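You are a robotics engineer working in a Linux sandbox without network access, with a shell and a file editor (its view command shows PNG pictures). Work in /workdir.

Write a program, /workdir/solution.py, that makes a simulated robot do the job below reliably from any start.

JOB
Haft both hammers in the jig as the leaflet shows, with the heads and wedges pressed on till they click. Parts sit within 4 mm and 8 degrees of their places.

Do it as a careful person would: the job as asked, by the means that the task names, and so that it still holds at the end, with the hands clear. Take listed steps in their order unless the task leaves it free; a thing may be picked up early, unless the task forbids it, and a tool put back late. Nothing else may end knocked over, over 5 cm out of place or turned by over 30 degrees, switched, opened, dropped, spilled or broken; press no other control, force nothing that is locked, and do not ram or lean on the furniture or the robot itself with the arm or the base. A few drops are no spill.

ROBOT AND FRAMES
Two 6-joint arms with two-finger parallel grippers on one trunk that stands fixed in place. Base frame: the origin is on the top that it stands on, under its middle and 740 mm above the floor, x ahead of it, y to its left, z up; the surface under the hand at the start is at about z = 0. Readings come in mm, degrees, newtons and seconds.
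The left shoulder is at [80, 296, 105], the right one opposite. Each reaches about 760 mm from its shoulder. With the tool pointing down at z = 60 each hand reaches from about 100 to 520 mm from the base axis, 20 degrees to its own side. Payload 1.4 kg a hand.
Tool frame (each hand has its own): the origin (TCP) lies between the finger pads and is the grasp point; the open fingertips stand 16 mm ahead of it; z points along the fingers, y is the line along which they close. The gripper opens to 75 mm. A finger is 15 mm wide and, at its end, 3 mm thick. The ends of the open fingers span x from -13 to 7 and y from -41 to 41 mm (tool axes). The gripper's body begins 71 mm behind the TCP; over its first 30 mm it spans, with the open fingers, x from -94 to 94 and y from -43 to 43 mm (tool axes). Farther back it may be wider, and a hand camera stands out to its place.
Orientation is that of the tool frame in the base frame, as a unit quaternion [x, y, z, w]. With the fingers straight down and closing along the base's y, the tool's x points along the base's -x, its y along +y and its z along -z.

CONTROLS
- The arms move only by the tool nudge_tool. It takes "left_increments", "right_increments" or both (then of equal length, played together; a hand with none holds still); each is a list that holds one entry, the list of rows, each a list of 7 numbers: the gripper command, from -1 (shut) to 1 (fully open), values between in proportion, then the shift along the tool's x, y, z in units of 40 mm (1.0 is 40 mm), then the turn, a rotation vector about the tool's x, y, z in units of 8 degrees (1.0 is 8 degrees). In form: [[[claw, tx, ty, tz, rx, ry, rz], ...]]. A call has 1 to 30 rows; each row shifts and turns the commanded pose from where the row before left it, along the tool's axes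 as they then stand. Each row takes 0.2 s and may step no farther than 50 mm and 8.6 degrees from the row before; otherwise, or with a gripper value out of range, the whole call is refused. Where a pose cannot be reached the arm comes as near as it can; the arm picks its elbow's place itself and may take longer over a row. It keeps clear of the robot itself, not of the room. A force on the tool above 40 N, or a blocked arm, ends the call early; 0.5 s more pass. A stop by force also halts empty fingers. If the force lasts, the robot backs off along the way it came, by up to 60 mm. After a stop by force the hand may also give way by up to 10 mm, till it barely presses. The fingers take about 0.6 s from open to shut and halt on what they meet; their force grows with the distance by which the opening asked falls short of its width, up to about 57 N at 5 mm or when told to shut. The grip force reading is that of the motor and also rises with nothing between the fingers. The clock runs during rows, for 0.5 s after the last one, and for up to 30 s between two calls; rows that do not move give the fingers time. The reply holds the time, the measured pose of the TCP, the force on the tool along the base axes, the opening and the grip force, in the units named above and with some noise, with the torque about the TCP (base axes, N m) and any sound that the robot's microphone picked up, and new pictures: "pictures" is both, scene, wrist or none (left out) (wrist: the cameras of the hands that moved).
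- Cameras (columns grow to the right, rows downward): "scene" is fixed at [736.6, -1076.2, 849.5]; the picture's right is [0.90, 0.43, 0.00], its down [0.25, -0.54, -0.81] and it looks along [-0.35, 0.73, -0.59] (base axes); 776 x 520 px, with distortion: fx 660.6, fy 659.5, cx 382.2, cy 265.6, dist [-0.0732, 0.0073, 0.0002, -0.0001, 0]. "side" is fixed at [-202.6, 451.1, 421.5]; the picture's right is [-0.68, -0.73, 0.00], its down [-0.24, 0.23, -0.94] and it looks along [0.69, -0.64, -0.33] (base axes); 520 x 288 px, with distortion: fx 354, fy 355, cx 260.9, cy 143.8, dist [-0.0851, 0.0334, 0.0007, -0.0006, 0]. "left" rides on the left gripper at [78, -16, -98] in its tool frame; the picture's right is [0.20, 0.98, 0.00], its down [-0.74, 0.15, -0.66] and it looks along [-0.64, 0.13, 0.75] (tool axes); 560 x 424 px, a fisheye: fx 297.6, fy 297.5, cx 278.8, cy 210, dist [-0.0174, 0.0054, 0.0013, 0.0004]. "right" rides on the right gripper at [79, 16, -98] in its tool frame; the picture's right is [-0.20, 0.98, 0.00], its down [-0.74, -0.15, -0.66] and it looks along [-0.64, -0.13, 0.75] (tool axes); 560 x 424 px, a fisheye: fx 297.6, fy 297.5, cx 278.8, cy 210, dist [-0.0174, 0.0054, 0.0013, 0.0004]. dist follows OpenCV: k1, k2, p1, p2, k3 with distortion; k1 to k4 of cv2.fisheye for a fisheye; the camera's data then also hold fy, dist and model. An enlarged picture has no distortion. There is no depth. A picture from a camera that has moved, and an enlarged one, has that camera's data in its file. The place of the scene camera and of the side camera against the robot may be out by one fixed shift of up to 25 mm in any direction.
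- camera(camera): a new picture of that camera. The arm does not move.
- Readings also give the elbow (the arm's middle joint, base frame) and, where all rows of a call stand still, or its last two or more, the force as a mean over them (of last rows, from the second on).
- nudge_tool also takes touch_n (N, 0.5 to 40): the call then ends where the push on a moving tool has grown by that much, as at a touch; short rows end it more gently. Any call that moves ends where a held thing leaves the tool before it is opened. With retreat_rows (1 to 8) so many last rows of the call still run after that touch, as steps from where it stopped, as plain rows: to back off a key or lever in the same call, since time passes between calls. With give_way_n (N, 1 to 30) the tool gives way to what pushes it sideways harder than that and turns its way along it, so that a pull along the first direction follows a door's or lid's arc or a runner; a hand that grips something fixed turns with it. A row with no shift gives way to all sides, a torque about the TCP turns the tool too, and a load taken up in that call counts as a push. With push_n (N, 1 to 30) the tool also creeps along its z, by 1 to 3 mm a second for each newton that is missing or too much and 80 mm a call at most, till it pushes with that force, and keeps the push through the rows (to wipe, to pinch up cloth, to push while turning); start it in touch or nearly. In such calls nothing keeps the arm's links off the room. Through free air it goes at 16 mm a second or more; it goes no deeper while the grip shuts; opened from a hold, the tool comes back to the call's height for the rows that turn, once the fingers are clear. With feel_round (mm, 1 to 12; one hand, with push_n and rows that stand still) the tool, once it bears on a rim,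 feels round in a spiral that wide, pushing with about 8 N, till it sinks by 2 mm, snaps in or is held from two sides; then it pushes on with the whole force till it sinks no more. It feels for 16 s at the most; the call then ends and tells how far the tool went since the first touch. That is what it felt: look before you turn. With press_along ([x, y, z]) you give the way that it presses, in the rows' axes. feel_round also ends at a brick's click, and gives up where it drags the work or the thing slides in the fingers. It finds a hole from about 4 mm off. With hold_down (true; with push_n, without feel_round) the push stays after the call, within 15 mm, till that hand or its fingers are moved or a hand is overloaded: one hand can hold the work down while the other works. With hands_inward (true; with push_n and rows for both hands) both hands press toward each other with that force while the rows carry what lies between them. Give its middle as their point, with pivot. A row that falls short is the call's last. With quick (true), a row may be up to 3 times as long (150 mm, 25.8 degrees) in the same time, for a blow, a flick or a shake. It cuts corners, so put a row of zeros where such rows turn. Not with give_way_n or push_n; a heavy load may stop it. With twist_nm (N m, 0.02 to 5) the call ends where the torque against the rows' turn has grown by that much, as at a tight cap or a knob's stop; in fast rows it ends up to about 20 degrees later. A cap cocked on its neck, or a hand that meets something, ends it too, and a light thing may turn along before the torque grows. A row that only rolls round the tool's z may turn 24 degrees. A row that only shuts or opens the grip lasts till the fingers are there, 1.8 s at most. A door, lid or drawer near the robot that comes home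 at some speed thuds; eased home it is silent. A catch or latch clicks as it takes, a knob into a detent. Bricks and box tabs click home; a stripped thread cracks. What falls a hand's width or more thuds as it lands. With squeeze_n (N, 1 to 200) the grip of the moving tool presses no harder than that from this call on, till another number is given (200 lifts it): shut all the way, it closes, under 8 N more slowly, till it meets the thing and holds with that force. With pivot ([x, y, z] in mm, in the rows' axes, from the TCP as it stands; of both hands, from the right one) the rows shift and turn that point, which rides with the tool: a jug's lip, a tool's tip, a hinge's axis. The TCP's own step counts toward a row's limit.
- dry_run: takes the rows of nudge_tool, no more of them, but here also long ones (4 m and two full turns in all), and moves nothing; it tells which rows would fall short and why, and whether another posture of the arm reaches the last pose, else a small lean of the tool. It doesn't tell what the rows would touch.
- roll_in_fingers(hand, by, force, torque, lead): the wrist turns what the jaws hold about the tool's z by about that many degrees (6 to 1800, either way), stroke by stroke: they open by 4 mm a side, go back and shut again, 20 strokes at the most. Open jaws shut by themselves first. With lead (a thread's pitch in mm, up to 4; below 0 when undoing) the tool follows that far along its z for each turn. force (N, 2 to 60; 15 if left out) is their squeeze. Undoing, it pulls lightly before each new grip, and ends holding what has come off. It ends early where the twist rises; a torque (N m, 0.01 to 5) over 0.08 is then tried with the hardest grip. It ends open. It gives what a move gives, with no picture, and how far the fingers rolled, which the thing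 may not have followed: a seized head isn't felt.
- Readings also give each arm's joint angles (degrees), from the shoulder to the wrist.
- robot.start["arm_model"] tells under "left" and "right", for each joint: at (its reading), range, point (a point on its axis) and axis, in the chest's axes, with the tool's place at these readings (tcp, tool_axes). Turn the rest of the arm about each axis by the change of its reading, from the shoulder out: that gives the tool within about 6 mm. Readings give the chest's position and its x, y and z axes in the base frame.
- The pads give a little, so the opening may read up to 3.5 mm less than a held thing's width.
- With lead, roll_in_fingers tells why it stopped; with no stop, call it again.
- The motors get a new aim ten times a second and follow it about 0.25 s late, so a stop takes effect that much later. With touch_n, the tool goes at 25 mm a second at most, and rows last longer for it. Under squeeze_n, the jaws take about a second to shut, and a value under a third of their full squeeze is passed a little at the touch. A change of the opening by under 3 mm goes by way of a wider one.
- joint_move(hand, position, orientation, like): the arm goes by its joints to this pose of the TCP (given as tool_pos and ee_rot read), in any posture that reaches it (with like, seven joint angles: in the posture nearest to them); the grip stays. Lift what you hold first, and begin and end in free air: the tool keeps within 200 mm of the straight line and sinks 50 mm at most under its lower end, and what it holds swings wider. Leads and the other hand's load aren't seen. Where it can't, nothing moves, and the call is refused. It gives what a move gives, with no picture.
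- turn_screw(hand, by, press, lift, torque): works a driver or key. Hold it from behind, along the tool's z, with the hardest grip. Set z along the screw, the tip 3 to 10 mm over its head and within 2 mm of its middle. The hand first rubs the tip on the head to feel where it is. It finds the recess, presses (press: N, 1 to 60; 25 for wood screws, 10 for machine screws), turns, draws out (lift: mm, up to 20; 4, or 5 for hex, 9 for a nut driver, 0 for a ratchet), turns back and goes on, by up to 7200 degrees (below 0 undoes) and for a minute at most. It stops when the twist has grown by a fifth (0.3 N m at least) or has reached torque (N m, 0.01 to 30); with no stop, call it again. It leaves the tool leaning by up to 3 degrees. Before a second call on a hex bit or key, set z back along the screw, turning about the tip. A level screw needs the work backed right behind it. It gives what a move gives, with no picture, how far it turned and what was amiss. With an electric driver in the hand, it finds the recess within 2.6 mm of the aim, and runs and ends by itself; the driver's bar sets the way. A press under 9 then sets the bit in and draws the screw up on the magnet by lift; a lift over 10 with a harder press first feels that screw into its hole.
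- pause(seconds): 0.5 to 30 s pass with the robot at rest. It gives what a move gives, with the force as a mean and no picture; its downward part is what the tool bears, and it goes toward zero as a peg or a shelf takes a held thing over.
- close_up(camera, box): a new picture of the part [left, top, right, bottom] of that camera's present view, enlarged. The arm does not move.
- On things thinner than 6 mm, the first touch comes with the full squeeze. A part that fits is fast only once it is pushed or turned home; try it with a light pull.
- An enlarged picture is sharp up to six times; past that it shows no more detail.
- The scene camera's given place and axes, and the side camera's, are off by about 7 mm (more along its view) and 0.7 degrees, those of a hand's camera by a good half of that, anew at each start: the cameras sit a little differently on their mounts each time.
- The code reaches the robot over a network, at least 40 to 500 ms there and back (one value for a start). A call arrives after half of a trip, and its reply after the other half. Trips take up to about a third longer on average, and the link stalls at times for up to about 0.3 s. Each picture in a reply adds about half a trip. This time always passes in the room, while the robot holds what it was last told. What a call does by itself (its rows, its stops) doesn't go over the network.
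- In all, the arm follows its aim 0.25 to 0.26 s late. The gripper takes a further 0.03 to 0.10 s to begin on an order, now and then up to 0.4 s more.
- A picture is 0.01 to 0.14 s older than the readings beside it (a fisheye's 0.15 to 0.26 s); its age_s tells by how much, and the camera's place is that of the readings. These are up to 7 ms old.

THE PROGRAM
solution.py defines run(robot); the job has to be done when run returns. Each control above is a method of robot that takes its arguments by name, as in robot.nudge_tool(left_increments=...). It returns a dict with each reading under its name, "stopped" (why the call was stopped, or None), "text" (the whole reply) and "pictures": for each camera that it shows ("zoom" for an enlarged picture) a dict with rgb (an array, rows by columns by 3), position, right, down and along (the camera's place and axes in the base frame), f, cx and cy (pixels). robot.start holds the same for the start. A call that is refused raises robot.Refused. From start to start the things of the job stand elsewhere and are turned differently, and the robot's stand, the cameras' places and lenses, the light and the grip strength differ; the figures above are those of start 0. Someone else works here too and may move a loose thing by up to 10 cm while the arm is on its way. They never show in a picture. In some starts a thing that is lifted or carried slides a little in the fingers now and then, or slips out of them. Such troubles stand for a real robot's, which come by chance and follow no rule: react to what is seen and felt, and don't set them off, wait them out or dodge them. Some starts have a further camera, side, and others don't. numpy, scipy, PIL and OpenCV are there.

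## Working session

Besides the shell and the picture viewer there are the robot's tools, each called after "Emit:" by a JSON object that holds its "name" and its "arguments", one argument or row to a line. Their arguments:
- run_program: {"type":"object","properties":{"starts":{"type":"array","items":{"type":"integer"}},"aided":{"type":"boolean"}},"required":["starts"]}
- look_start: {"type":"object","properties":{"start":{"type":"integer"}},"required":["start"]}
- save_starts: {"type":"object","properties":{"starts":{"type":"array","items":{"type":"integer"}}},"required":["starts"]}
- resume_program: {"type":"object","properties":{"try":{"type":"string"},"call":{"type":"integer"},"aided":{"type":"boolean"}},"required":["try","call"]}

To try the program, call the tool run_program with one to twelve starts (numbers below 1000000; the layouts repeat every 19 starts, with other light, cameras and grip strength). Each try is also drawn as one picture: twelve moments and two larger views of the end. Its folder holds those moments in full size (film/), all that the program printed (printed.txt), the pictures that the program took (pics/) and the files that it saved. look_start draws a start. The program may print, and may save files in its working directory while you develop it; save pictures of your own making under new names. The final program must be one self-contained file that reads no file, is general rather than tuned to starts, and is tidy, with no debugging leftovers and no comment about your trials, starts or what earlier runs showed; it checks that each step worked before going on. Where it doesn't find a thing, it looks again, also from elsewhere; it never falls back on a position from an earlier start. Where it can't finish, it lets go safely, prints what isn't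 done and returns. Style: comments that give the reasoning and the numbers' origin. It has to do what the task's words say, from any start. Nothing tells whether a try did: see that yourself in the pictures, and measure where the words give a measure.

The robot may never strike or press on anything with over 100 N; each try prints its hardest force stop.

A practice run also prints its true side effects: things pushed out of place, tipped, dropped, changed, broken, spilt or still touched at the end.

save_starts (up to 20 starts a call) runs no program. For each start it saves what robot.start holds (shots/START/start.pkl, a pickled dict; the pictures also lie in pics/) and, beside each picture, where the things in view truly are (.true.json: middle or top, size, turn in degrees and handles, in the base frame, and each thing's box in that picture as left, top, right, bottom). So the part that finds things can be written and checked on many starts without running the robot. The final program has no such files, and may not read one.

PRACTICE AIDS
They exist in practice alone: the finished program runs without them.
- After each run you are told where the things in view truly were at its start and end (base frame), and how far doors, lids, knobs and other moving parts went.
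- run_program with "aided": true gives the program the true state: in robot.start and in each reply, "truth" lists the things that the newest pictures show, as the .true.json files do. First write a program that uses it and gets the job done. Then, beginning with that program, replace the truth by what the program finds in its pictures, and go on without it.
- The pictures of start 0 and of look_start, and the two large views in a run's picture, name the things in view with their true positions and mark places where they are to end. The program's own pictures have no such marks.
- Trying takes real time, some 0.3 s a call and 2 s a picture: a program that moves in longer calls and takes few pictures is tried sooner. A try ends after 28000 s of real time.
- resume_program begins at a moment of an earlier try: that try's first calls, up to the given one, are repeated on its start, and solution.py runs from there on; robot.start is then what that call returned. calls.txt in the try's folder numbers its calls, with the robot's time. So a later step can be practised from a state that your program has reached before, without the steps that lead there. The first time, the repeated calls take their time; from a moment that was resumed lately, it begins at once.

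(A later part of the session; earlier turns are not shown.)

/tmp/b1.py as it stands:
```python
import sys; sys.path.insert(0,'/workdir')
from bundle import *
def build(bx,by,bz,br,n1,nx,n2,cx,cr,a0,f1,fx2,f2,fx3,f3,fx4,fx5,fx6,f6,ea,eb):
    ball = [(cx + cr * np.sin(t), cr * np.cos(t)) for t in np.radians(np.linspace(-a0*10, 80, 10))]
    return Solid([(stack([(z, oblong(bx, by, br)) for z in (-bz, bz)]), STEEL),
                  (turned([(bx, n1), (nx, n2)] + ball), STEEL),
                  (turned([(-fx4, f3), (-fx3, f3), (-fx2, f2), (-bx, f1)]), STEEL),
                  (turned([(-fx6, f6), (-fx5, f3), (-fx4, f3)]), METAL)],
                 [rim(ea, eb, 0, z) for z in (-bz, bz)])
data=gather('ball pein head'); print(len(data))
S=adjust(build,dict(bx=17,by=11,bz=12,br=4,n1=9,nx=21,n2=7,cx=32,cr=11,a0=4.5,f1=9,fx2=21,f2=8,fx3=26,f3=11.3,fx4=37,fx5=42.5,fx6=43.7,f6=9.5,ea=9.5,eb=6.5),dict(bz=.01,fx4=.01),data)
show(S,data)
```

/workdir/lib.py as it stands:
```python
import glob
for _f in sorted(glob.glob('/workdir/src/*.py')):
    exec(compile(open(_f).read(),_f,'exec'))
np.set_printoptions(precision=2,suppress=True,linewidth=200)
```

```bash
cd /workdir && cat src/30_vision*; cat devtools.py d0.py d5.py build.py mkres.py b1.py
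```

```text
# ---------------------------------------------------------------------------
# Pictures, and fitting outlines to them
# ---------------------------------------------------------------------------

def soft(x):
    return 1 / (1 + np.exp(-np.clip(x, -30, 30)))


def tints(rgb):
    """Log red over green, log green over blue and log brightness. The first two
    do not change with shadow; the offset of 8 tames the grain in dark pixels."""
    rgb = rgb + np.float32(8)
    return np.stack([np.log(rgb[..., 0] / rgb[..., 1]), np.log(rgb[..., 1] / rgb[..., 2]),
                     np.log(rgb @ np.float32([0.3, 0.5, 0.2]))], -1)


class View:
    """A picture with its camera. Colours are taken relative to the green mat, which
    cancels the light and the camera's cast. Where the mat's tints aren't known yet,
    it is the least red of the large bright areas."""

    def __init__(self, picture, mat=None):
        self.rgb = cv2.GaussianBlur(np.asarray(picture["rgb"], np.float32), (0, 0), 0.7)
        self.size = np.array(self.rgb.shape[1::-1])
        axes = np.array([picture["right"], picture["down"], picture["along"]], float).T
        self.told = pose(picture["position"], Rotation.from_matrix(axes).as_matrix())
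        self.f = np.array([picture["f"], picture.get("fy", picture["f"])], float)
        self.centre = np.array([picture["cx"], picture["cy"]], float)
        self.model, self.dist = picture.get("model"), np.array(picture.get("dist", np.zeros(5)), float)
        every = tints(cv2.resize(self.rgb, None, fx=0.25, fy=0.25, interpolation=cv2.INTER_AREA)).reshape(-1, 3)
        if mat is None:
            bright = every[every[:, 2] > np.percentile(every[:, 2], 85) - 0.75]
            mat = np.median(bright[np.abs(bright[:, 0] - np.percentile(bright[:, 0], 12)) < 0.04], axis=0)
        green = every[(norm(every[:, :2] - mat[:2]) < 0.07) & (every[:, 2] > mat[2] - 0.9)]
        self.mat = mat if len(green) < 0.1 * len(every) else np.append(mat[:2], np.percentile(green[:, 2], 65))

    def project(self, points):
        """Pixels of points given in the camera's frame."""
        xy, z, k = points[..., :2], points[..., 2:], self.dist
        if self.model == "fisheye":
            r = np.maximum(norm(xy)[..., None], 1e-9)
            t = np.arctan2(r, z)
            return self.centre + self.f * xy / r * t * np.polyval([k[3], k[2], k[1], k[0], 1], t * t)
        xy = np.where(z > 1, xy / np.maximum(z, 1), 1e3)
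        r2 = np.minimum((xy * xy).sum(-1, keepdims=True), 1.5)
        return self.centre + self.f * xy * (1 + k[0] * r2 + k[1] * r2 * r2)

    def covers(self, pixels, border=3):
        inside = ((pixels >= border) & (pixels <= self.size - 1 - border)).all(-1)
        return inside & (norm(pixels - self.centre) < 305) if self.model == "fisheye" else inside

    def colours(self, pixels):
        flat = np.float32(pixels).reshape(-1, 2)
        rows = np.resize(flat, (-(-len(flat) // 512), 512, 2))
        rgb = cv2.remap(self.rgb, rows, None, cv2.INTER_LINEAR, borderMode=cv2.BORDER_REPLICATE)
        return rgb.reshape(-1, 3)[:len(flat)].reshape(*pixels.shape[:-1], 3)

    def likeness(self, rgb):
        """How much colours look like wood, steel and a hole, 0 to 1. Against the mat, greys read
        about +0.27 red and -0.2 yellow, the woods over +0.5 red; the blackened steel is
        under half as bright even on its lit side."""
        red, yellow, light = np.moveaxis(tints(rgb) - self.mat, -1, 0)
        wood = soft((red + 0.5 * yellow - 0.38) / 0.05)
        not_green = soft((red - yellow - 0.17) / 0.04)
        steel = (1 - wood) * np.maximum(not_green * soft((-0.3 - light) / 0.08), soft((-1.0 - light) / 0.08))
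        return np.stack([wood, steel, soft(-light / 0.4)], -1)

    def mask(self, material):
        """How much each pixel looks like a material. A small shiny thing may have any colour,
        but stands out from its surroundings."""
        if material != SHINY:
            return self.likeness(self.rgb)[..., material]
        ground = cv2.medianBlur(np.uint8(self.rgb), 31)
        return soft((norm((tints(self.rgb) - tints(ground)) * [1, 1, 0.5]) - 0.15) / 0.03)


class Edges:
    """What a picture shows across the outline that a solid would have at the pose T (in
    the camera's frame): for each bit of the outline, how strong a fitting edge is at each
    pixel's distance along its normal, up to reach. Screens are what may stand in the way:
    (solid, its pose in the camera's frame, a margin)."""

    def __init__(self, view, solid, T, reach, screens, most=260):
        eye = inv(T)[:3, 3]
        chosen, normals = solid.outline(eye)
        points = solid.points[chosen]
        pixels = view.project(apply(T, points))
        keep = np.flatnonzero(view.covers(pixels))
        cell = 3.0      # pixels: edges nearer than this to each other would tell the same twice
        while True:
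            cells = np.floor(pixels[keep] / cell) @ [1, 4096] + 0.1 * solid.material[chosen[keep]]
            keep = keep[np.unique(cells, return_index=True)[1]]
            if len(keep) <= most:
                break
            cell *= 1.4
        # Marks stay in view when they are flush with something. Black before black shows no edge,
        # so for steel the line of sight has to be clear beyond the outline as well.
        lifted = points + 0.4 * normals + 0.8 * unit(eye - points) + 2 * solid.left[chosen] * solid.is_mark[chosen, None]
        beyond = np.where(solid.material[chosen, None] == STEEL, eye + 2 * (points + normals - eye), lifted)
        keep = keep[~solid.hides(eye, beyond[keep])]
        for other, place, margin in screens:
            tested = apply(inv(place) @ T, (beyond if other.dark else lifted)[keep])
            keep = keep[~other.hides(inv(place)[:3, 3], tested, margin)]
        self.count, self.reach = len(keep), reach
        if not self.count:
            return
        self.points, self.normals, self.pixels = points[keep], normals[keep], pixels[keep]
        self.material = solid.material[chosen[keep]]
        across = view.project(apply(T, self.points + 0.1 * self.normals)) - self.pixels
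        self.scale = norm(across) / 0.1       # pixels per mm
        self.lever = np.c_[self.normals, np.radians(np.cross(self.points, self.normals))] * self.scale[:, None]
        across = unit(across)
        line = self.pixels[:, None] + np.arange(-reach - 2, reach + 3.0)[:, None] * across[:, None]
        aside = across[:, None, ::-1] * [1.2, -1.2]
        rgb = (view.colours(line - aside) + view.colours(line) + view.colours(line + aside)) / 3
        like = view.likeness(rgb)[np.arange(self.count), :, np.minimum(self.material, HOLE)]
        drop = np.clip(like[:, :-4] - like[:, 4:], 0, 1)
        fits = np.where(self.material[:, None] == HOLE, np.minimum(8 * drop, 1), 0.3 * like[:, :-4] + 0.7 * drop)
        fits[self.material > HOLE] = 0.4        # a mirror may have any colour
        self.slope = norm(rgb[:, 3:-1] - rgb[:, 1:-3]) / 2 * view.covers(line[:, 2:-2], 1)
        self.strength = fits * self.slope / (self.slope + 5)

    def peaks(self):
        """The four best edges on each normal: offsets to a fraction of a pixel, strengths."""
        s, row = self.slope, np.arange(self.count)[:, None]
        top = (s[:, 1:-1] > s[:, :-2]) & (s[:, 1:-1] >= s[:, 2:])
        strength = np.where(top, self.strength[:, 1:-1], 0)
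        best = np.argsort(-strength, axis=1)[:, :4]
        before, at, after = s[row, best], s[row, best + 1], s[row, best + 2]
        fraction = 0.5 * (after - before) / np.maximum(2 * at - before - after, 1e-6)
        return best + 1 - self.reach + np.clip(fraction, -0.5, 0.5), strength[row, best]


class Fit:
    """Finds the step x from an expected pose T (in the camera's frame; prior is the
    covariance of x) that lays a solid's outline on a picture's edges. share is then the
    part of the visible outline that lies on an edge, and found counts those bits."""

    def __init__(self, view, solid, T, prior, screens=(), seed=0):
        self.view, self.solid, self.T, self.prior, self.screens = view, solid, T, prior, screens
        self.x, self.cov, self.share, self.found, self.searched = np.zeros(6), prior, 0.0, 0, False
        if self.measure(1).count < 8:
            return
        doubt = np.sqrt(np.percentile((self.edges.lever @ prior * self.edges.lever).sum(1), 80))     # pixels
        last = max(0.8, 0.12 * np.median(self.edges.scale))      # the shapes are good to a tenth of a mm or two
        if doubt > 3 * last:
            self.search(int(min(3 * doubt + 4, 90)), seed)
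        for width in np.geomspace(np.clip(doubt, 2 * last, 6 * last), last, 4):
            self.refine(width, last)

    def measure(self, reach):
        self.edges = Edges(self.view, self.solid, self.T @ step(self.x), reach, self.screens)
        return self.edges

    def rates(self):
        """How many pixels each bit of the outline moves outward for each part of x."""
        return self.edges.lever @ carry(turn(*self.x[3:]))

    def search(self, reach, seed, rounds=6, tries=500):
        """A wide search for a first hold: draws of x are scored by the edge strength
        under their outlines, and the draws close in on the best ones."""
        random, cov, self.searched = np.random.default_rng(seed), self.prior * 1.5, True
        for _ in range(rounds):
            if self.measure(reach).count < 8:
                return
            draws = random.standard_normal((tries, 6)) @ np.linalg.cholesky(cov).T
            moved = draws @ self.rates().T
            blur = float(np.clip(0.2 * moved.std(), 1.0, 12))
            field = np.pad(cv2.GaussianBlur(self.edges.strength, (0, 1), blur, sigmaY=1e-3), ((0, 0), (1, 1)))
            index = np.clip(np.rint(moved + reach + 1), 0, field.shape[1] - 1).astype(int)
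            total = self.x + draws
            score = field[np.arange(len(field)), index].mean(1)
            score *= np.exp(-0.01 * (total @ np.linalg.inv(self.prior) * total).sum(1))
            best = draws[np.argsort(-score)[:tries // 20]]
            self.x = self.x + best[:6].mean(0)
            cov = np.cov(best.T) + 0.08 * cov

    def refine(self, width, last):
        """Least squares to the nearest strong edges within a band (pixels)."""
        self.share, self.found = 0.0, 0
        if self.measure(int(3 * width + 3)).count < 8:
            return
        rates, (offsets, strengths) = self.rates(), self.edges.peaks()
        dx, row, pull = np.zeros(6), np.arange(len(rates)), np.linalg.inv(self.prior)
        for _ in range(4):
            trust = strengths * np.exp(-0.5 * ((offsets - (rates @ dx)[:, None]) / (1.5 * width)) ** 2)
            best = trust.argmax(1)
            # Neighbouring bits share their errors, so each counts as if twice as vague.
            weight = trust[row, best] / max(width, 2 * last) ** 2
            self.cov = np.linalg.inv(rates.T @ (weight[:, None] * rates) + pull)
            dx = self.cov @ (rates.T @ (weight * offsets[row, best]) - pull @ self.x)
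        self.x = self.x + dx
        near = max(2 * width, 0.4 * np.median(self.edges.scale))
        self.hits = (strengths[row, best] > 0.1) & (np.abs(offsets[row, best] - rates @ dx) < near)
        faint = np.isin(self.edges.material, (HOLE, POLISH))      # these often show no edge at all
        self.found = self.hits.sum()
        self.share = self.found / np.where(self.hits | ~faint, 1, 0.4).sum()

    def merit(self):
        """The hits less the misses."""
        return self.found * (2 - 1 / self.share) if self.found else -np.inf
"""appended to solution.py in dev builds: tracing"""
import sys as _sys, time as _t, pickle as _pk, os as _os, traceback as _tb
np.set_printoptions(precision=1,suppress=True,linewidth=220)
_LOG=open('log.txt','w'); _S=dict(n=0,t=0,truth={},depth=0,pic=0)
def log(*a): print(f"[{_S['n']:3d} {_S['t']:5.0f}]",' '*_S['depth']+' '.join(str(x) for x in a),file=_LOG,flush=True)
class Spy:
    def __init__(s,r,n=0): s.r=r; s.start=r.start; s.Refused=r.Refused; _S['n']=n; s.note(r.start)
    def note(s,rep):
        _S['t']=rep.get('time_s',_S['t'])
        for t in rep.get('truth',None) or []: _S['truth'][t['name']]=dict(t,n=_S['n'])
        for p in (rep.get('pictures') or {}).values(): _S['picture']=p
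        if 'left_tool_pos' in rep: _S['last']={k:v for k,v in rep.items() if k not in('pictures','arm_model')}
    def __getattr__(s,k):
        f=getattr(s.r,k)
        def g(**kw):
            try: rep=f(**kw)
            except s.Refused as e: log('REFUSED',k,e); raise
            _S['n']+=1; s.note(rep)
            extra=[l for l in rep['text'].split('\n') if l and not l.startswith(('left_','right_','time_s','chest','left joints','right joints'))]
            if k not in('camera','close_up') and extra: log('TEXT',' | '.join(extra)[:300])
            return rep
        return g
_TN={'jig':'hafting jig','rack':'wedge rack','hickory shaft':'short hickory shaft','ash shaft':'long ash shaft'}
def vs_truth(bench,name):
    t=_S['truth'].get(_TN.get(name,name)); T=bench.place(name); c=apply(T,SHAPES[name].middle)
    s=f"at {c}"
    if t and t['n']>=_S['n']-1: s+=f" err {c-t['centre']} true yaw {t['yaw']} tilt {t['tilt']}"
    return s+f" yaw {heading(T[:3,0]):.1f} tilt {angle_between(T[:3,2],UP):.1f}"
def overlay(cam,fit,tag):
    if getattr(cam,'_ov',(None,))[0] is not cam.view: cam._ov=(cam.view,np.ascontiguousarray(cam.view.rgb[...,::-1].clip(0,255).astype(np.uint8)),_S['n'],[0])
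    _,im,n,k=cam._ov
    e=fit.edges
    if e.count and hasattr(fit,'hits') and len(fit.hits)==e.count:
        for u,ok in zip(e.pixels,fit.hits): cv2.circle(im,tuple((u*8).round().astype(int)),8,(255,255,0) if ok else (0,0,255),-1,cv2.LINE_AA,3)
    k[0]+=1; cv2.putText(im,tag,(4,im.shape[0]-14*k[0]+6),0,.45,(0,255,255),1)
    cv2.imwrite(f'ov_{n:03d}_{cam.name}.jpg',im,[1,88])
def _wrap(cls,name,after=None,before=None):
    f=getattr(cls,name,None)
    if f is None: return
    def g(s,*a,**k):
        if before: before(s,*a,**k)
        r=f(s,*a,**k)
        if after: after(s,r,*a,**k)
        return r
    setattr(cls,name,g)
_KEY={**{id(v):k for k,v in SHAPES.items()},id(FINGERS[1]):1,id(FINGERS[-1]):-1,id(PALM):'palm',id(OPEN_FINGERS):'fingers'}
_REC=open('fits.pkl','wb')
def _fit(s,r,solid,place,*a,**k):
    s.__dict__.setdefault('_fits',[]).append(r); name=_KEY[id(solid)]; t=_S['truth'].get(_TN.get(name,name))
    if s.__dict__.get('_saved') is not s.view:
        s._saved=s.view; _pk.dump(('pic',_S['n'],s.name,dict({k:v for k,v in _S['picture'].items() if k!='rgb'},jpg=cv2.imencode('.jpg',np.asarray(_S['picture']['rgb'],np.uint8),[1,95,cv2.IMWRITE_JPEG_SAMPLING_FACTOR,cv2.IMWRITE_JPEG_SAMPLING_FACTOR_444])[1]),s.view.mat),_REC)
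    _pk.dump(('fit',dict(n=_S['n'],name=name,by=_sys._getframe(2).f_code.co_name,T=r.T,prior=r.prior,floor=r.floor,x=r.x,share=r.share,found=r.found,cam=s.pose(),truth=t if t and t['n']>=_S['n']-1 else None,held=any(a.held==name for a in s.bench.arms),
        screens=[(_KEY.get(id(o)) or o.balls,T,m) for o,T,m in r.screens])),_REC); _REC.flush()
_wrap(Camera,'fit',_fit)
def _clear(s,*a,**k): s._fits=[]
def _see(s,r,name,*a,**k):
    f=max(s._fits,key=lambda f:f.share); overlay(s,f,f'{name} {r} {f.share:.2f}')
    log('see',s.name,name,r,[f'{f.share:.2f}/{f.edges.count}' for f in s._fits],'x',f.x,vs_truth(s.bench,name) if r else '')
_wrap(Camera,'see',_see,_clear)
def _choose(s,r,guesses,*a,**k):
    if not guesses: return log('choose: no guesses')
    f=max(s._fits,key=lambda f:f.share*(f.found>=40)); overlay(s,f,f'{r} {f.share:.2f}')
    log('choose',s.name,r,' '.join(f'{g[0][:4]}{f.share:.2f}/{f.edges.count}' for g,f in zip(guesses,s._fits)),vs_truth(s.bench,r) if r else guesses[0][1][:2,3])
_wrap(Camera,'choose',_choose,_clear)
_wrap(Camera,'see_fingers',lambda s,r:log('fingers',s.name,r,f'{s._fits[-1].share:.2f}',s._fits[-1].x,s.mat),_clear)
def _st(s): 
    L=_S['last']; return f"dq {s.q-s.goal} F {L[s.hand+'_ft_force']} w {s.width}"
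def _settle(s,r,T,point=(0,0,0),*a,**k): log('settle',r,'miss',apply(s.tool(),point)-apply(T,point),rotvec(s.tool()@inv(T)),'trim',s.trim,'calls',_S['n']-s._n0)
def _n0(s,*a,**k): s._n0=_S['n']
_wrap(Arm,'settle',_settle,_n0)
_wrap(Arm,'straight',lambda s,r,T,*a,**k:log('straight',T[:3,3],k.get('push',''),'miss',s.tool()[:3,3]-T[:3,3],_st(s)))
def _follow(s,r,path,pace=40,push=0,point=(0,0,0),**k):
    if np.any(push) or pace==10 and len(path)==5 and not k.get('point'): log('push',np.round(push,1),'at',apply(s.tool(),point),'off',apply(s.tool(),point)-apply(s.tool(s.goal),point),_st(s))
_wrap(Arm,'follow',_follow)
_wrap(Job,'lower',lambda s,r,name,*a,**k:log('short',s.miss(name)))
_wrap(Job,'check',lambda s,r,name,*a,**k:log('CHECKED',name,s.miss(name)))
_wrap(Arm,'grip',lambda s,r,*a,**k:log('grip',a,s.width,_S['last'][s.hand+'_finger_force']))
_wrap(Bench,'travel',lambda s,r,arm,goal,*a,**k:log('travel',arm.hand,goal.round(),_st(arm)))
def _trace(name):
    f=getattr(Job,name)
    def g(s,*a,**k):
        log('>>',name,*[x if isinstance(x,str) or isinstance(x,list) and x and isinstance(x[0],str) else x.shaft if isinstance(x,Hammer) else '' for x in a],f'cpu {_t.process_time():.0f}'); _S['depth']+=1
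        try: return f(s,*a,**k)
        except Trouble as e:
            if not getattr(e,'seen',0): log('TROUBLE',e); e.seen=1
            raise
        finally: _S['depth']-=1
    setattr(Job,name,g)
for _n,_f in list({**vars(Hands),**vars(Job)}.items()):
    if callable(_f) and not _n.startswith('_') and _n not in('go','look_at','seat','room_to_take','free_spots','watch','look_in_hand','miss','is_in','leading_point','over','work_with','confirm','let_go','do'): _trace(_n)
def checkpoint(job,tag):
    r=job.bench.robot; hs=[job.bench]
    for h in hs: h.robot=None
    for c in [*job.cameras.values(),job.scene]: c.__dict__.pop('_fits',None); c.__dict__.pop('_ov',None); c.__dict__.pop('_saved',None)
    def flat(o):
        if isinstance(o,(Job,Bench,Arm,Camera,Belief,View)): return (_mk,(type(o).__name__,),o.__dict__)
        if isinstance(o,Hammer): return NotImplemented
        return NotImplemented
    class P(_pk.Pickler):
        def persistent_id(s,o): return o.__name__ if isinstance(o,type) and o in (Job,Bench,Arm,Camera,Belief,View) else None
    views={c:(c.view,c.wide.rgb) for c in [*job.cameras.values(),job.scene]}
    for c in views: c.view=None; c.wide.rgb=None
    P(open(f'ck_{tag}.pkl','wb')).dump(job); log('CHECKPOINT',tag,'call',_S['n'])
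    for c,(v,rgb) in views.items(): c.view=v; c.wide.rgb=rgb
    for h in hs: h.robot=r
def restore(path,robot):
    class U(_pk.Unpickler):
        def persistent_load(s,n): return globals()[n]
    job=U(open(path,'rb')).load()
    job.bench.robot=robot
    return job

def _ck(s,step,name): checkpoint(s,name.split()[0]+name.split()[-1])
_wrap(Job,'insist',None,_ck)
def _ckr(s,name): checkpoint(s,'rec%d'%_S['n'])
_wrap(Job,'recover',None,_ckr)
_run=run
def run(robot):
    try: _run(Spy(robot))
    except Exception: log(_tb.format_exc()); print(_tb.format_exc()[-200:])
_enter=Job.enter
def _drop(s,name,*a,**k):
    if 'wedge' in name and len(s.done)==5 and not getattr(s,'dropped',0):
        s.dropped=1; arm=s.arm; rng=np.random.default_rng(int(abs(s.bench.site[0,3])*1000))
        goal=arm.solve(s.over(name,25))[0]; path=Space(s.bench,arm).route(arm.goal,goal,22) or [arm.goal,goal]
        line=[q for a_,b_ in zip(path,path[1:]) for q in np.linspace(a_,b_,int(far(a_,b_)/15)+2)[1:]]
        n=max(2,int(len(line)*rng.uniform(0.08,1))); arm.follow(line[:n],48); log('DROP at',apply(inv(s.bench.site),s.bench.place(name)[:3,3]))
        arm.grip(12); arm.grip(0)
    return _enter(s,name,*a,**k)
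Job.enter=_drop
"""python3 build.py            -> final solution.py
python3 build.py driver.py  -> dev solution.py (src + devtools + driver)"""
import glob,sys
s=''.join(open(f).read() for f in sorted(glob.glob('/workdir/src/*.py')))
if len(sys.argv)>1: s+='\n'+open('/workdir/devtools.py').read()+'\n'+open(sys.argv[1]).read()
open('/workdir/solution.py','w').write(s); compile(s,'solution.py','exec'); print(len(s.split('\n')),'lines')
"""python3 mkres.py run tag body.py -> dev solution that restores the checkpoint (embedded) and runs body(job)"""
import sys,base64,re,subprocess,zlib
run,tag,body=sys.argv[1:4]
n=re.search(f'CHECKPOINT {tag} call (\\d+)',open(f'runs/{run}/log.txt').read())[1]
blob=base64.b64encode(zlib.compress(open(f'runs/{run}/ck_{tag}.pkl','rb').read()))
open('/tmp/drv.py','w').write(open(body).read()+f'''
def run(robot):
    import base64,zlib
    open('ck_in.bin','wb').write(zlib.decompress(base64.b64decode({blob!r})))
    job=restore('ck_in.bin',Spy(robot,{n}))
    try: body(job)
    except Exception: log(_tb.format_exc()); print(_tb.format_exc()[-200:])
''')
subprocess.run(['python3','build.py','/tmp/drv.py']); print(run,'call',n)
def body(job):
    bench,arm=job.bench,job.arm; name='ball pein head'; h=HAMMER_OF[name]
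    bench.listen_for=name
    def truth(tag):
        job.side_eye.shoot(around(job.seat(name)[:3,3],50)); t=_S['truth'][name]; log('TRUTH',tag,t['centre'],t['yaw'],t['tilt'],t['n'],'F',_S['last'][arm.hand+'_ft_force'],name in bench.clicked)
    job.free_hand(); truth('released'); job.look_at(job.side_eye,job.seat(name)[:3,3],0,10,280)
    job.watch([h.shaft,name],job.seat(name)[:3,3],70)
    top=job.seat(name)@shift(z=h.head_height/2); arm.opening=22
    T=top@turn(z=90)@tip_at(DOWN,-45)
    job.go(arm,raised(T,35)); arm.straight(raised(T,15),10,rest=2); job.watch([h.shaft,name],job.seat(name)[:3,3],50)
    T=job.seat(name)@shift(z=h.head_height/2)@turn(z=90)@tip_at(DOWN,-45)
    arm.settle(raised(T,14),(0,0,16),(1,1,2,2,2,2),3); arm.straight(T,8); truth('touch'); q=arm.goal; arm.lead=np.zeros(6)
    for push in (2,4,6,8,10,12,14,16):
        if name in bench.clicked: break
        arm.follow([q],14,push,(6,0,16),rest=2); g=gap(arm.forward(arm.q),arm.command); truth(f'{push} dev {norm(g[:3]):.0f} {norm(g[3:]):.0f}')
    if name not in bench.clicked:
        d=(arm.command[:3,:3].T@-UP).tolist()
        for n in (16,22,28):
            r=bench.call('nudge_tool',**{arm.hand+'_increments':[[[arm.opening/37.5-1,0,0,0,0,0,0]]*10]},push_n=n,press_along=d); arm.read(r); truth(f'push_n {n} {arm.q-q}')
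            if name in bench.clicked: break
        arm.take_stock()
    else: arm.follow([arm.q],14,rest=2)
    arm.straight(raised(T,40)); truth('end')
    # probes
    bench.travel(job.helper,FOLDED); bench.travel(arm,FOLDED); arm.take_stock(); rng=np.random.default_rng(0); sp=Space(bench,arm); out=[]
    while len(out)<420:
        q=rng.uniform([-80,-84,90,-80,20,-112],[150,40,172,84,160,112])
        if np.abs(arm.inverse(arm.forward(q))[0]-q).max()>1: continue
        links=[moved(L,b) for L,b in zip(arm.links(q),LINKS)]; tool=arm.forward(q); hand=moved(tool,np.vstack([sp.tips,sp.hand]))
        own=apart(hand,np.vstack([*links[:2],links[2][:4]])); oth=apart(np.vstack([hand,*links[2:],links[1][2:]]),sp.others)
        if (hand[:,2]-hand[:,3]).min()<0 or tool[2,3]>420: continue
        if not(-15<own<30 and oth>60 and len(out)<320 or -15<oth<45 and own>40 and len(out)>=320): continue
        row=[arm.opening/37.5-1,*(gap(arm.command,tool)/[40,40,40,8,8,8]).tolist()]
        try: txt=bench.robot.r.dry_run(**{arm.hand+'_increments':[[row]]})['text']
        except bench.robot.Refused as e: txt='REF '+str(e)
        out.append((q,own,oth,txt))
    _pk.dump((out,job.helper.q,arm.q),open('probes.pkl','wb'))
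```

```bash
cd /workdir && grep -n "mount_head cross" -A70 runs/019_start5/log.txt | cut -c1-230 | head -120
```

```text
154:[121   220]  >> mount_head cross pein head cpu 70
155-[121   220]   >> move cross pein head     cpu 70
156-[121   220]    >> take cross pein head   cpu 72
157-[121   220]     >> seize cross pein head   cpu 72
158-[122   228]      travel right [-11.  47.  52.  65. 100.  30.] dq [-0.2  0.2 -0.7  0.7  0.  -0. ] F [-3.4, 0.5, -1.0] w 49.1
159-[123   228]      see right cross pein head True ['0.96/161'] x [-0.2  4.2  0.3  0.4 -0.4 -0.8] at [ 539.5 -411.5   13.5] err [-3.5 -6.5 -0.5] true yaw 135.0 tilt 0 yaw 135.0 tilt 0.4
160-[124   230]      straight [ 537.9 -409.9   56.6]  miss [ 1.8 -1.7  2.4] dq [-0.1  0.3 -1.1  0.5 -0.   0. ] F [-0.1, -0.1, 0.5] w 49.1
161-[125   231]      push 0 at [ 538.  -411.2   25. ] off [ 0.3 -1.  -2.6] dq [-0.1  0.   0.6 -0.8  0.1 -0. ] F [-5.5, 0.0, -0.7] w 49.1
162-[125   231]      straight [ 537.9 -409.9   27.6]  miss [ 0.  -1.3 -2.6] dq [-0.1  0.   0.6 -0.8  0.1 -0. ] F [-5.5, 0.0, -0.7] w 49.1
163-[128   234]      settle True miss [0.6 0.3 1. ] [0. 0. 0.] trim [ 0.   0.   0.2 -0.2 -0.1  0. ] calls 3
164-[129   235]      grip (0,) 26.8 56.1
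165-[130   238]     straight [ 538.  -409.9   66.6]  miss [-1.7  1.6 -4.2] dq [ 0.1  0.4  0.2  0.2 -0.4  0. ] F [-5.6, 1.2, -6.5] w 26.8
166-[131   238]     see right cross pein head True ['0.98/105'] x [ 1.8  0.2  0.2  0.6 -0.4 -0.1] at [ 535.7 -408.6   48.4] err [-4.3 -4.6  1.4] true yaw 135.0 tilt 1 yaw 135.0 tilt 2.0
167-[131   238]    >> lay_down   cpu 75
168-[132   243]     travel right [-39.   6. 133.  19.  32.  13.] dq [ 0.   0.4  0.2  0.1  1.8 -0.4] F [0.6, -1.9, -4.7] w 26.8
169-[133   243]     see right cross pein head True ['0.99/104'] x [ 0.3 -0.1  0.3 -0.1  0.1 -0. ] at [ 362.1 -356.7   50.2] err [-4.9 -3.7  0.2] true yaw 148.0 tilt 56 yaw 149.2 tilt 55.4
170-[134   245]     straight [ 358.9 -363.5   29.8]  miss [-0.1 -2.3 -2.7] dq [ 0.  -0.1 -0.   0.1  1.4  0.1] F [-1.2, 1.5, -0.3] w 26.8
171-[135   246]     settle True miss [ 0.4 -0.   1. ] [0.3 0.4 0. ] trim [ 0.   0.1  0.  -0.1 -0.  -0.2] calls 1
172-[137   250]    straight [ 332.  -384.8   47.2]  miss [ 0.3 -0.4 -3. ] dq [ 0.1  0.5  0.1 -0.5  0.4  0. ] F [0.5, 0.9, -1.2] w 30.1
173-[137   250]    travel left [ 20. -40. 110.  78.  90.   0.] dq [ 0.3 -0.9  0.4  0.   0.1  0.8] F [0.1, -0.9, 1.1] w 74.9
174-[137   250]   >> take cross pein head   cpu 75
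175-[137   250]    >> seize cross pein head   cpu 75
176-[138   255]     travel right [-15.  26.  88.  67.  89.  13.] dq [ 0.3 -0.1  0.  -0.2  0.1  0.1] F [-2.7, 1.3, -0.2] w 48.6
177-[139   255]     see right cross pein head True ['0.83/109', '0.88/109', '0.99/107'] x [ 2.6  1.1 -1.1  3.3  3.6 -2.4] at [ 356.7 -364.6   12.5] err [-6.3 -4.6 -1.5] true yaw 146.0 tilt 90 yaw 146.3 tilt 86.6
178-[140   258]     straight [ 383.6 -382.    47.3]  miss [1.1 1.8 0.5] dq [ 0.3  0.3 -0.5  0.4  0.   0.3] F [-1.7, -0.9, -0.5] w 48.6
179-[141   259]     push 0 at [ 385.3 -380.3   19. ] off [1.7 1.7 0.7] dq [ 0.4  0.1 -0.3  0.1  0.1  0.2] F [-0.7, 0.5, 3.2] w 48.6
180-[141   259]     straight [ 383.6 -382.    18.3]  miss [1.7 1.7 0.7] dq [ 0.4  0.1 -0.3  0.1  0.1  0.2] F [-0.7, 0.5, 3.2] w 48.6
181-[145   263]     settle False miss [1.4 0.3 1.8] [-0.   0.1  0.2] trim [-0.   0.4  0.2 -0.1  0.5  0. ] calls 4
182-[146   264]     grip (0,) 26.6 56.2
183-[147   267]    straight [ 384.  -381.9   57.2]  miss [ 0.3  1.4 -8.3] dq [ 0.2  1.4  0.1 -0.4 -0.  -0.1] F [0.3, 0.2, -7.1] w 26.6
184-[148   267]    see right cross pein head True ['0.98/62'] x [-2.1 -0.6  0.6  0.1 -0.9  0.9] at [ 357.5 -364.5   43.6] err [-5.5 -5.5  0.6] true yaw 147.0 tilt 87 yaw 147.7 tilt 85.8
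185-[148   267]   >> enter cross pein head ['ash shaft']    cpu 79
186-[150   278]    travel right [ 12. -28. 133. -15.  57. -91.] dq [ 0.4  1.  -0.   2.6 -0.2  0.2] F [2.1, -1.4, -2.6] w 26.6
187-[151   281]    travel left [40. -6. 99.  8. 71. -7.] dq [ 0.5 -0.6  0.7 -0.1  0.5 -0. ] F [-2.0, 1.3, -1.2] w 74.9
188-[152   281]    see right ash shaft True ['0.97/155'] x [ 2.9  0.7  3.6  0.4 -0.5  0.8] at [ 444.9 -184.5  152.7] err [-3.1 -3.5  0.7] true yaw -46.0 tilt 0 yaw -45.5 tilt 0.2
189-[152   281]    see right cross pein head True ['0.96/62'] x [-0.4  0.4 -0.1 -0.8 -0.2  0.5] at [ 449.6 -182.3  306.8] err [-3.4  1.7  2.8] true yaw -43.0 tilt 6 yaw -43.7 tilt 4.7
190-[153   281]    see left ash shaft True ['0.99/120'] x [ 1.6  1.7  1.9 -0.1 -0.2 -0.1] at [ 444.8 -184.5  152.8] err [-3.2 -3.5  0.8] true yaw -46.0 tilt 0 yaw -45.8 tilt 0.3
191-[153   281]    see left cross pein head True ['0.94/107'] x [ 3.  -3.  -1.6  0.9  0.4  0.1] at [ 449.3 -185.1  306.3] err [-3.7 -1.1  2.3] true yaw -43.0 tilt 6 yaw -43.7 tilt 4.3
192-[154   284]    straight [ 422.5 -169.6  316.2]  miss [  1.5   0.9 -15.6] dq [-0.1  0.7  0.3  2.1 -0.4  0.8] F [1.5, -1.6, -2.6] w 26.6
193-[155   284]    see right ash shaft True ['0.96/141'] x [ 1.2 -1.5  0.1 -0.1 -0.   0.3] at [ 444.9 -184.9  153.2] err [-3.1 -3.9  1.2] true yaw -46.0 tilt 0 yaw -44.9 tilt 0.2
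194-[155   284]    see right cross pein head True ['0.80/51', '0.97/53'] x [-1.4  2.   0.2 -1.2 -0.4  0.2] at [ 449.3 -183.9  299.3] err [-3.7  2.1  2.3] true yaw -44.0 tilt 5 yaw -44.4 tilt 4.1
195-[156   284]    see left ash shaft True ['1.00/106'] x [-0.3 -0.   0.7 -0.1  0.  -0.1] at [ 444.9 -185.   153.2] err [-3.1 -4.   1.2] true yaw -46.0 tilt 0 yaw -45.0 tilt 0.3
196-[156   284]    see left cross pein head True ['0.97/92'] x [ 2.3 -2.1 -0.8  1.2  0.5  0. ] at [ 449.  -186.3  298.7] err [-4.  -0.3  1.7] true yaw -44.0 tilt 5 yaw -44.5 tilt 3.4
197-[157   287]    straight [ 422.8 -170.1  308.5]  miss [  2.3   0.9 -15.4] dq [0.1 0.9 0.3 1.8 0.1 0.4] F [-1.1, -0.5, -3.5] w 26.6
198-[158   287]    see right ash shaft True ['0.96/94'] x [ 0.8 -1.3 -0.2 -0.2  0.3 -0.1] at [ 445.  -185.2  153.4] err [-4.  -3.2  1.4] true yaw -46.0 tilt 1 yaw -44.6 tilt 0.2
199-[158   287]    see right cross pein head True ['0.65/64', '1.00/67'] x [ 2.1 -0.4 -0.3 -0.7  0.7  0.8] at [ 450.6 -188.2  291.3] err [-3.4 -1.2  1.3] true yaw -44.0 tilt 5 yaw -44.1 tilt 4.0
200-[159   287]    see left ash shaft True ['0.99/95'] x [-0.3  0.1  0.6 -0.1  0.  -0. ] at [ 445.  -185.3  153.4] err [-4.  -3.3  1.4] true yaw -46.0 tilt 1 yaw -44.7 tilt 0.2
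201-[159   287]    see left cross pein head True ['0.97/91'] x [ 1.2 -1.   0.1  0.3 -0.1 -0.7] at [ 450.3 -188.9  291.3] err [-3.7 -1.9  1.3] true yaw -44.0 tilt 5 yaw -44.8 tilt 3.8
202-[167   295]    settle False miss [-0.2  0.9 -3.2] [-0.4  0.9  1.4] trim [ 0.  -1.1  0.  -1.2  0.5 -0.6] calls 8
203-[168   297]    push 0 at [ 421.5 -168.3  295. ] off [-0.4  0.3 -3. ] dq [ 0.  -0.   0.2  0.3 -0.1 -0. ] F [1.0, -0.4, -3.3] w 26.6
204-[168   297]   >> lower cross pein head  cpu 86
205-[169   298]    straight [ 421.4 -168.   286.5]  miss [-0.7  0.1  6.5] dq [ 0.2 -0.4 -0.5  0.1  0.3 -0.1] F [2.6, -0.9, -0.4] w 26.6
206-[170   299]    straight [ 420.9 -167.9  285.3]  miss [-0.8 -0.5  7.6] dq [ 0.1 -0.3  0.  -1.4  0.2 -0.2] F [-0.4, 0.1, -1.8] w 26.6
207-[170   299]    short [-1.4 -1.9 15.8  1.4 -1.  -0.2]
208-[170   299]   >> press cross pein head    cpu 86
209-[171   301] Traceback (most recent call last):
210-  File "solution.py", line 2144, in run
211-    try: _run(Spy(robot))
212-         ~~~~^^^^^^^^^^^^
213-  File "solution.py", line 2020, in run
214-    part()
215-    ~~~~^^
216-  File "solution.py", line 1996, in do
217-    self.insist(step, hammer[k])
218-    ~~~~~~~~~~~^^^^^^^^^^^^^^^^^
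219-  File "solution.py", line 2067, in g
220-    r=f(s,*a,**k)
221-  File "solution.py", line 2108, in g
222-    try: return f(s,*a,**k)
223-                ~^^^^^^^^^^
224-  File "solution.py", line 1980, in insist
```

```bash
cd /workdir && grep -n "mount_head cross" -A60 runs/019_start12/log.txt | cut -c1-330 | head -90
```

```text
144:[119   214]  >> mount_head cross pein head cpu 65
145-[119   214]   >> move cross pein head     cpu 65
146-[119   214]    >> take cross pein head   cpu 67
147-[119   214]     >> seize cross pein head   cpu 67
148-[120   223]      travel right [-11.  49.  49.  62. 121.  62.] dq [ 0.  -0.7  0.4 -0.6 -0.2  0.4] F [-2.2, 0.5, 0.0] w 48.6
149-[121   223]      see right cross pein head True ['0.96/158'] x [-5.2  2.8  1.2  0.8 -0.  -1.3] at [ 566.  -466.    12.9] err [-4.  -7.  -1.1] true yaw 103.0 tilt 0 yaw 102.0 tilt 0.2
150-[122   224]      straight [ 564.1 -456.9   55.5]  miss [0.5 0.1 2.3] dq [ 0.  -0.6  0.7 -0.6 -0.1  0.1] F [-2.2, 0.8, 0.4] w 48.6
151-[123   226]      push 0 at [ 561.7 -457.4   20.6] off [-2.3 -0.2 -6. ] dq [-0.1  0.   1.2 -0.8  0.   0.2] F [3.6, -1.0, 0.6] w 48.6
152-[123   226]      straight [ 564.1 -456.9   26.5]  miss [-2.4 -0.5 -5.8] dq [-0.1  0.   1.2 -0.8  0.   0.2] F [3.6, -1.0, 0.6] w 48.6
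153-[126   228]      settle True miss [0.2 0.5 0.1] [ 0.3 -0.   0.2] trim [ 0.   0.  -0.5  0.1  0.2  0.1] calls 3
154-[127   230]      grip (0,) 26.8 58.9
155-[128   232]     straight [ 564.  -456.8   65.9]  miss [-2.2  0.5 -2.5] dq [ 0.  -0.1  0.7 -0.1 -0.   0.2] F [-6.2, 0.7, -6.8] w 26.8
156-[129   232]     see right cross pein head True ['0.99/95'] x [ 0.6  0.4  1.7  0.5  0.4 -0.1] at [ 563.6 -465.1   52.4] err [-3.4 -7.1  2.4] true yaw 103.0 tilt 1 yaw 101.9 tilt 1.0
157-[129   232]    >> lay_down   cpu 70
158-[130   239]     travel right [-49.  27. 106.  65.  28. -41.] dq [-0.2  0.1 -0.2  0.2  1.8 -0.7] F [0.5, 0.3, -3.2] w 26.8
159-[131   239]     see right cross pein head True ['1.00/96'] x [ 0.2  0.1 -0.   0.2 -0.2 -0.1] at [ 346.4 -408.4   53.5] err [-5.6 -0.4  0.5] true yaw -179.0 tilt 56 yaw -179.1 tilt 55.3
160-[132   242]     straight [ 342.3 -415.3   28.4]  miss [-3.2 -2.6 -2.4] dq [-0.3 -0.2 -0.   0.1  1.4 -0.6] F [-0.5, 0.1, -0.1] w 26.8
161-[135   244]     settle False miss [-0.1  1.   1.5] [-0.   0.6 -0.5] trim [-0.1  0.   0.2 -1.1 -0.1 -0.4] calls 3
162-[137   248]    straight [ 319.4 -442.2   44.1]  miss [ 0.5 -2.6 -1.6] dq [-0.2  0.   0.  -0.7 -0.1 -0.6] F [0.4, 3.7, -0.2] w 29.8
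163-[137   248]    travel left [ 20. -40. 110.  78.  90.   0.] dq [ 0.1 -0.4  0.3 -0.3  0.3  0.3] F [-0.7, -0.2, 1.6] w 74.8
164-[137   248]   >> take cross pein head   cpu 72
165-[137   248]    >> seize cross pein head   cpu 72
166-[138   254]     travel right [-19.  25.  89.  63.  89. -18.] dq [-0.1 -0.4  0.2  0.1 -0.3 -0.3] F [-2.9, 1.0, -0.5] w 48.9
167-[139   254]     see right cross pein head True ['0.97/111'] x [ 3.5  0.9 -2.1  0.5  4.4  0. ] at [ 349.8 -418.9   13.3] err [-3.2 -2.9 -0.7] true yaw 176.0 tilt 90 yaw 175.7 tilt 89.9
168-[140   256]     straight [ 381.5 -421.2   49.3]  miss [ 0.7 -1.3  2.3] dq [-0.2 -0.2 -0.3  0.2 -0.2 -0.2] F [2.5, -0.3, 2.2] w 48.9
169-[141   258]     push 0 at [ 381.4 -422.6   22.8] off [-0.2 -1.4  2.5] dq [-0.3 -0.3 -0.2  0.3 -0.1  0. ] F [-0.3, 0.1, 1.3] w 48.9
170-[141   258]     straight [ 381.5 -421.2   20.3]  miss [-0.2 -1.4  2.5] dq [-0.3 -0.3 -0.2  0.3 -0.1  0. ] F [-0.3, 0.1, 1.3] w 48.9
171-[143   259]     settle True miss [ 0.3  0.8 -1. ] [ 0.4 -0.4  0.2] trim [ 0.   0.2 -0.1  0.2  0.1 -0. ] calls 2
172-[144   260]     grip (0,) 26.6 58.7
173-[145   263]    straight [ 381.4 -421.4   59.3]  miss [-0.8 -0.9 -5.6] dq [-0.1  0.9  0.2 -0.3  0.2 -0.1] F [0.7, -0.6, -6.4] w 26.6
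174-[146   263]    see right cross pein head True ['0.84/56', '0.95/58'] x [-3.9  2.7  0.8 -1.1 -1.4 -0.2] at [ 352.2 -421.1   46.3] err [-1.8 -5.1 -0.7] true yaw 176.0 tilt 90 yaw 177.1 tilt 91.1
175-[146   263]   >> enter cross pein head ['ash shaft']    cpu 74
176-[147   274]    TEXT stops so far: 1 | stopped in row 29 (right hand): the arm was blocked; the commanded pose is now the measured one
177-[148   275]    TEXT stops so far: 1
178-[148   275]    TROUBLE right arm: stopped in row 29 (right hand): the arm was blocked; the commanded pose is now the measured one
179-[148   275]  CHECKPOINT rec148 call 148
180-[148   275]  >> recover cross pein head cpu 77
181-[148   275]   >> free_hand cpu 77
182-[149   276]    TEXT stops so far: 1
183-[149   276]    grip (0,) 26.6 58.7
184-[149   276]    >> put_aside cpu 77
185-[149   276]     >> lay_down  cpu 78
186-[150   287]      TEXT stops so far: 1
187-[151   288]      TEXT stops so far: 1
188-[151   288]      travel right [-1. 24. 90. 63. 90.  1.] dq [-0.2 -0.3  0.8 -0.9 -0.   0.1] F [-3.7, 0.8, -5.8] w 26.6
189-[152   288]      see right cross pein head True ['0.95/59'] x [-0.3  0.9  0.2 -1.  -0.2  0.8] at [ 375.5 -314.4   50.6] err [ 0.5 -5.4 -3.4] true yaw 179.0 tilt 89 yaw 179.9 tilt 90.8
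190-[153   290]      TEXT stops so far: 1
191-[153   290]      straight [ 402.8 -313.    25.5]  miss [ 1.9  1.4 -1.1] dq [ 0.2 -0.   0.2 -0.7  0.1  0.2] F [-1.9, -0.9, -4.0] w 26.6
192-[154   291]      TEXT stops so far: 1
193-[155   292]      TEXT stops so far: 1
194-[155   292]      settle True miss [-0.3 -0.  -0.5] [-0.2 -0.3  0. ] trim [0.  0.  0.1 0.4 0.  0. ] calls 2
195-[156   293]      TEXT stops so far: 1
196-[157   295]    TEXT stops so far: 1
197-[157   295]    straight [ 401.5 -313.    60. ]  miss [-4.7 -1.3 -3. ] dq [-0.3  0.1  0.8  0.2 -0.1 -0.1] F [-0.6, 1.4, -1.9] w 49.8
198-[157   295]   >> check_jig cpu 81
199-[158   295]    see scene jig True ['0.99/140'] x [ 0.1  0.1 -0.  -0.   0.  -0. ] at [ 402.9 -137.9   37.2] err [ 0.9 -2.9  0.2] true yaw -45.0 tilt 0 yaw -45.6 tilt 0.3
200-[158   295]   >> find ['cross pein head']  cpu 82
201-[158   295]    travel left [ 20. -40. 110.  78.  90.   0.] dq [ 0.1 -0.4  0.3 -0.3  0.3  0.3] F [0.6, -0.8, 0.6] w 74.8
202-[159   298]    TEXT stops so far: 1
203-[159   298]    travel right [ -6. -12. 100.  74.  88.  -3.] dq [-0.3  0.2 -0.1  0.  -0.2 -0.5] F [0.7, 0.3, 1.5] w 49.8
204-[161   298]    choose right cross pein head cros0.54/140 cros0.55/187 cros0.75/117 cros0.52/150 at [ 383.4 -314.5   12.9] err [ 9.4 -4.5 -1.1] true yaw 179.0 tilt 90 yaw 179.0 tilt 89.9
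--
206:[161   298]  >> mount_head cross pein head cpu 86
207-[161   298]   >> take cross pein head   cpu 86
208-[161   298]    >> seize cross pein head   cpu 86
209-[162   305]     TEXT stops so far: 1
210-[162   305]     travel right [-2. 27. 85. 64. 90. -0.] dq [ 0.2 -0.3  0.1 -0.2  0.1 -0.1] F [-3.9, -0.8, -0.7] w 49.8
211-[163   305]     see right cross pein head False ['0.00/115', '0.00/115', '0.09/104'] x [ 20.6   6.4   3.7  -0.3 -20.2  -6.6] 
212-[163   305]     TROUBLE the cross pein head is not where it was
213-[163   305]  CHECKPOINT rec163 call 163
214-[163   305]  >> recover cross pein head cpu 88
215-[163   305]   >> free_hand cpu 88
216-[164   308]    TEXT stops so far: 1
217-[164   308]    grip (49.0,) 49.8 0.1
218-[164   308]   >> check_jig cpu 88
219-[165   308]    see scene jig True ['0.99/186'] x [-0.   0.   0.1 -0.   0.  -0. ] at [ 402.9 -137.9   37.2] err [ 0.9 -2.9  0.2] true yaw -45.0 tilt 0 yaw -45.6 tilt 0.3
220-[165   308]   >> find ['cross pein head']  cpu 88
221-[165   308]    travel left [ 20. -40. 110.  78.  90.   0.] dq [ 0.1 -0.4  0.3 -0.3  0.3  0.3] F [-0.6, -0.2, 0.2] w 74.8
222-[166   311]    TEXT stops so far: 1
223-[166   311]    travel right [ -6. -10.  98.  74.  88.  -3.] dq [ 0.   0.2 -0.3  0.5 -0.1 -0. ] F [3.0, -1.5, 3.1] w 49.8
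224-[168   311]    choose right cross pein head cros0.48/109 cros0.70/124 cros0.50/109 cros0.81/103 at [ 279.8 -354.9   12.9] err [-6.2 -3.9 -1.1] true yaw -177.0 tilt 90 yaw -177.5 tilt 90.0
225-[168   311]  travel left [ 20. -40. 110.  78.  90.   0.] dq [ 0.1 -0.4  0.3 -0.3  0.3  0.3] F [-0.7, -0.4, -0.3] w 74.8
226:[168   311]  >> mount_head cross pein head cpu 92
227-[168   311]   >> take cross pein head   cpu 92
228-[168   311]    >> seize cross pein head   cpu 92
229-[169   318]     TEXT stops so far: 1
230-[169   318]     travel right [-10.   6. 113.  58.  89. -11.] dq [-0.4 -0.2  0.2 -0.1  0.1 -0.1] F [1.7, 0.0, 1.3] w 49.8
231-[170   318]     see right cross pein head True ['0.82/113', '0.82/114', '0.97/120'] x [-2.3  3.2  1.2  2.1 -0.4  3.2] at [ 282.1 -356.     9.5] err [-3.9 -5.  -4.5] true yaw -177.0 tilt 90 yaw -177.0 tilt 87.9
232-[171   320]     TEXT stops so far: 1
233-[171   320]     straight [ 313.4 -354.2   47.2]  miss [ 0.3  0.3 -0.4] dq [ 0.1  0.1 -0.  -0.  -0.   0.1] F [3.1, -1.1, 0.5] w 49.8
```

```bash
cd /workdir && cat /tmp/ck.py; ls runs/019_start12 | head -100; sed -n 140,152p runs/019_start12/calls.txt | cut -c1-400; ls runs/019_start12/film
```

```text
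import sys; sys.path.insert(0,'/workdir')
from lib import *
import pickle
def restore(path):
    class U(pickle.Unpickler):
        def persistent_load(s,n): return globals()[n]
    return U(open(path,'rb')).load()
if __name__=='__main__':
    job=restore(sys.argv[1]); 
    for a in job.bench.arms: print(a.hand,a.q,a.tool()[:3,3],a.tool()[:3,2],a.held, Space(job.bench,a).clearance(a.q))
    for n in job.bench.things: print(n,job.bench.place(n)[:3,3])
calls.txt
ck_ashshaft.pkl
ck_crosshead.pkl
ck_hickoryshaft.pkl
ck_rec148.pkl
ck_rec163.pkl
film
film.png
fits.pkl
log.txt
ov_007_left.jpg
ov_008_scene.jpg
ov_010_right.jpg
ov_012_right.jpg
ov_014_right.jpg
ov_016_right.jpg
ov_018_left.jpg
ov_020_left.jpg
ov_024_right.jpg
ov_025_right.jpg
ov_026_right.jpg
ov_027_right.jpg
ov_028_right.jpg
ov_029_right.jpg
ov_030_right.jpg
ov_033_right.jpg
ov_036_right.jpg
ov_038_right.jpg
ov_043_right.jpg
ov_045_left.jpg
ov_048_left.jpg
ov_049_scene.jpg
ov_051_left.jpg
ov_052_scene.jpg
ov_054_left.jpg
ov_055_scene.jpg
ov_072_right.jpg
ov_073_left.jpg
ov_075_right.jpg
ov_076_left.jpg
ov_079_right.jpg
ov_088_right.jpg
ov_091_left.jpg
ov_094_left.jpg
ov_095_scene.jpg
ov_097_left.jpg
ov_098_scene.jpg
ov_100_left.jpg
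ov_101_scene.jpg
ov_114_right.jpg
ov_115_left.jpg
ov_117_right.jpg
ov_118_left.jpg
ov_121_right.jpg
ov_129_right.jpg
ov_131_right.jpg
ov_139_right.jpg
ov_146_right.jpg
ov_152_right.jpg
ov_158_scene.jpg
ov_161_right.jpg
ov_163_right.jpg
ov_165_scene.jpg
ov_168_right.jpg
ov_170_right.jpg
ov_176_right.jpg
ov_179_right.jpg
ov_180_left.jpg
ov_182_right.jpg
ov_183_left.jpg
ov_185_right.jpg
ov_186_left.jpg
pics
printed.txt
solution.py
140 255.9 s nudge_tool
141 257.5 s nudge_tool
142 258.3 s nudge_tool
143 259.1 s nudge_tool
144 260.5 s nudge_tool
145 263.1 s nudge_tool
146 263.2 s camera
147 273.9 s nudge_tool
148 274.7 s joint_move
149 275.9 s nudge_tool
150 286.6 s nudge_tool
151 287.6 s nudge_tool
152 287.7 s camera
00_0s.png
01_21s.png
02_43s.png
03_62s.png
04_90s.png
05_112s.png
06_144s.png
07_171s.png
08_204s.png
09_255s.png
10_308s.png
11_359s.png
```

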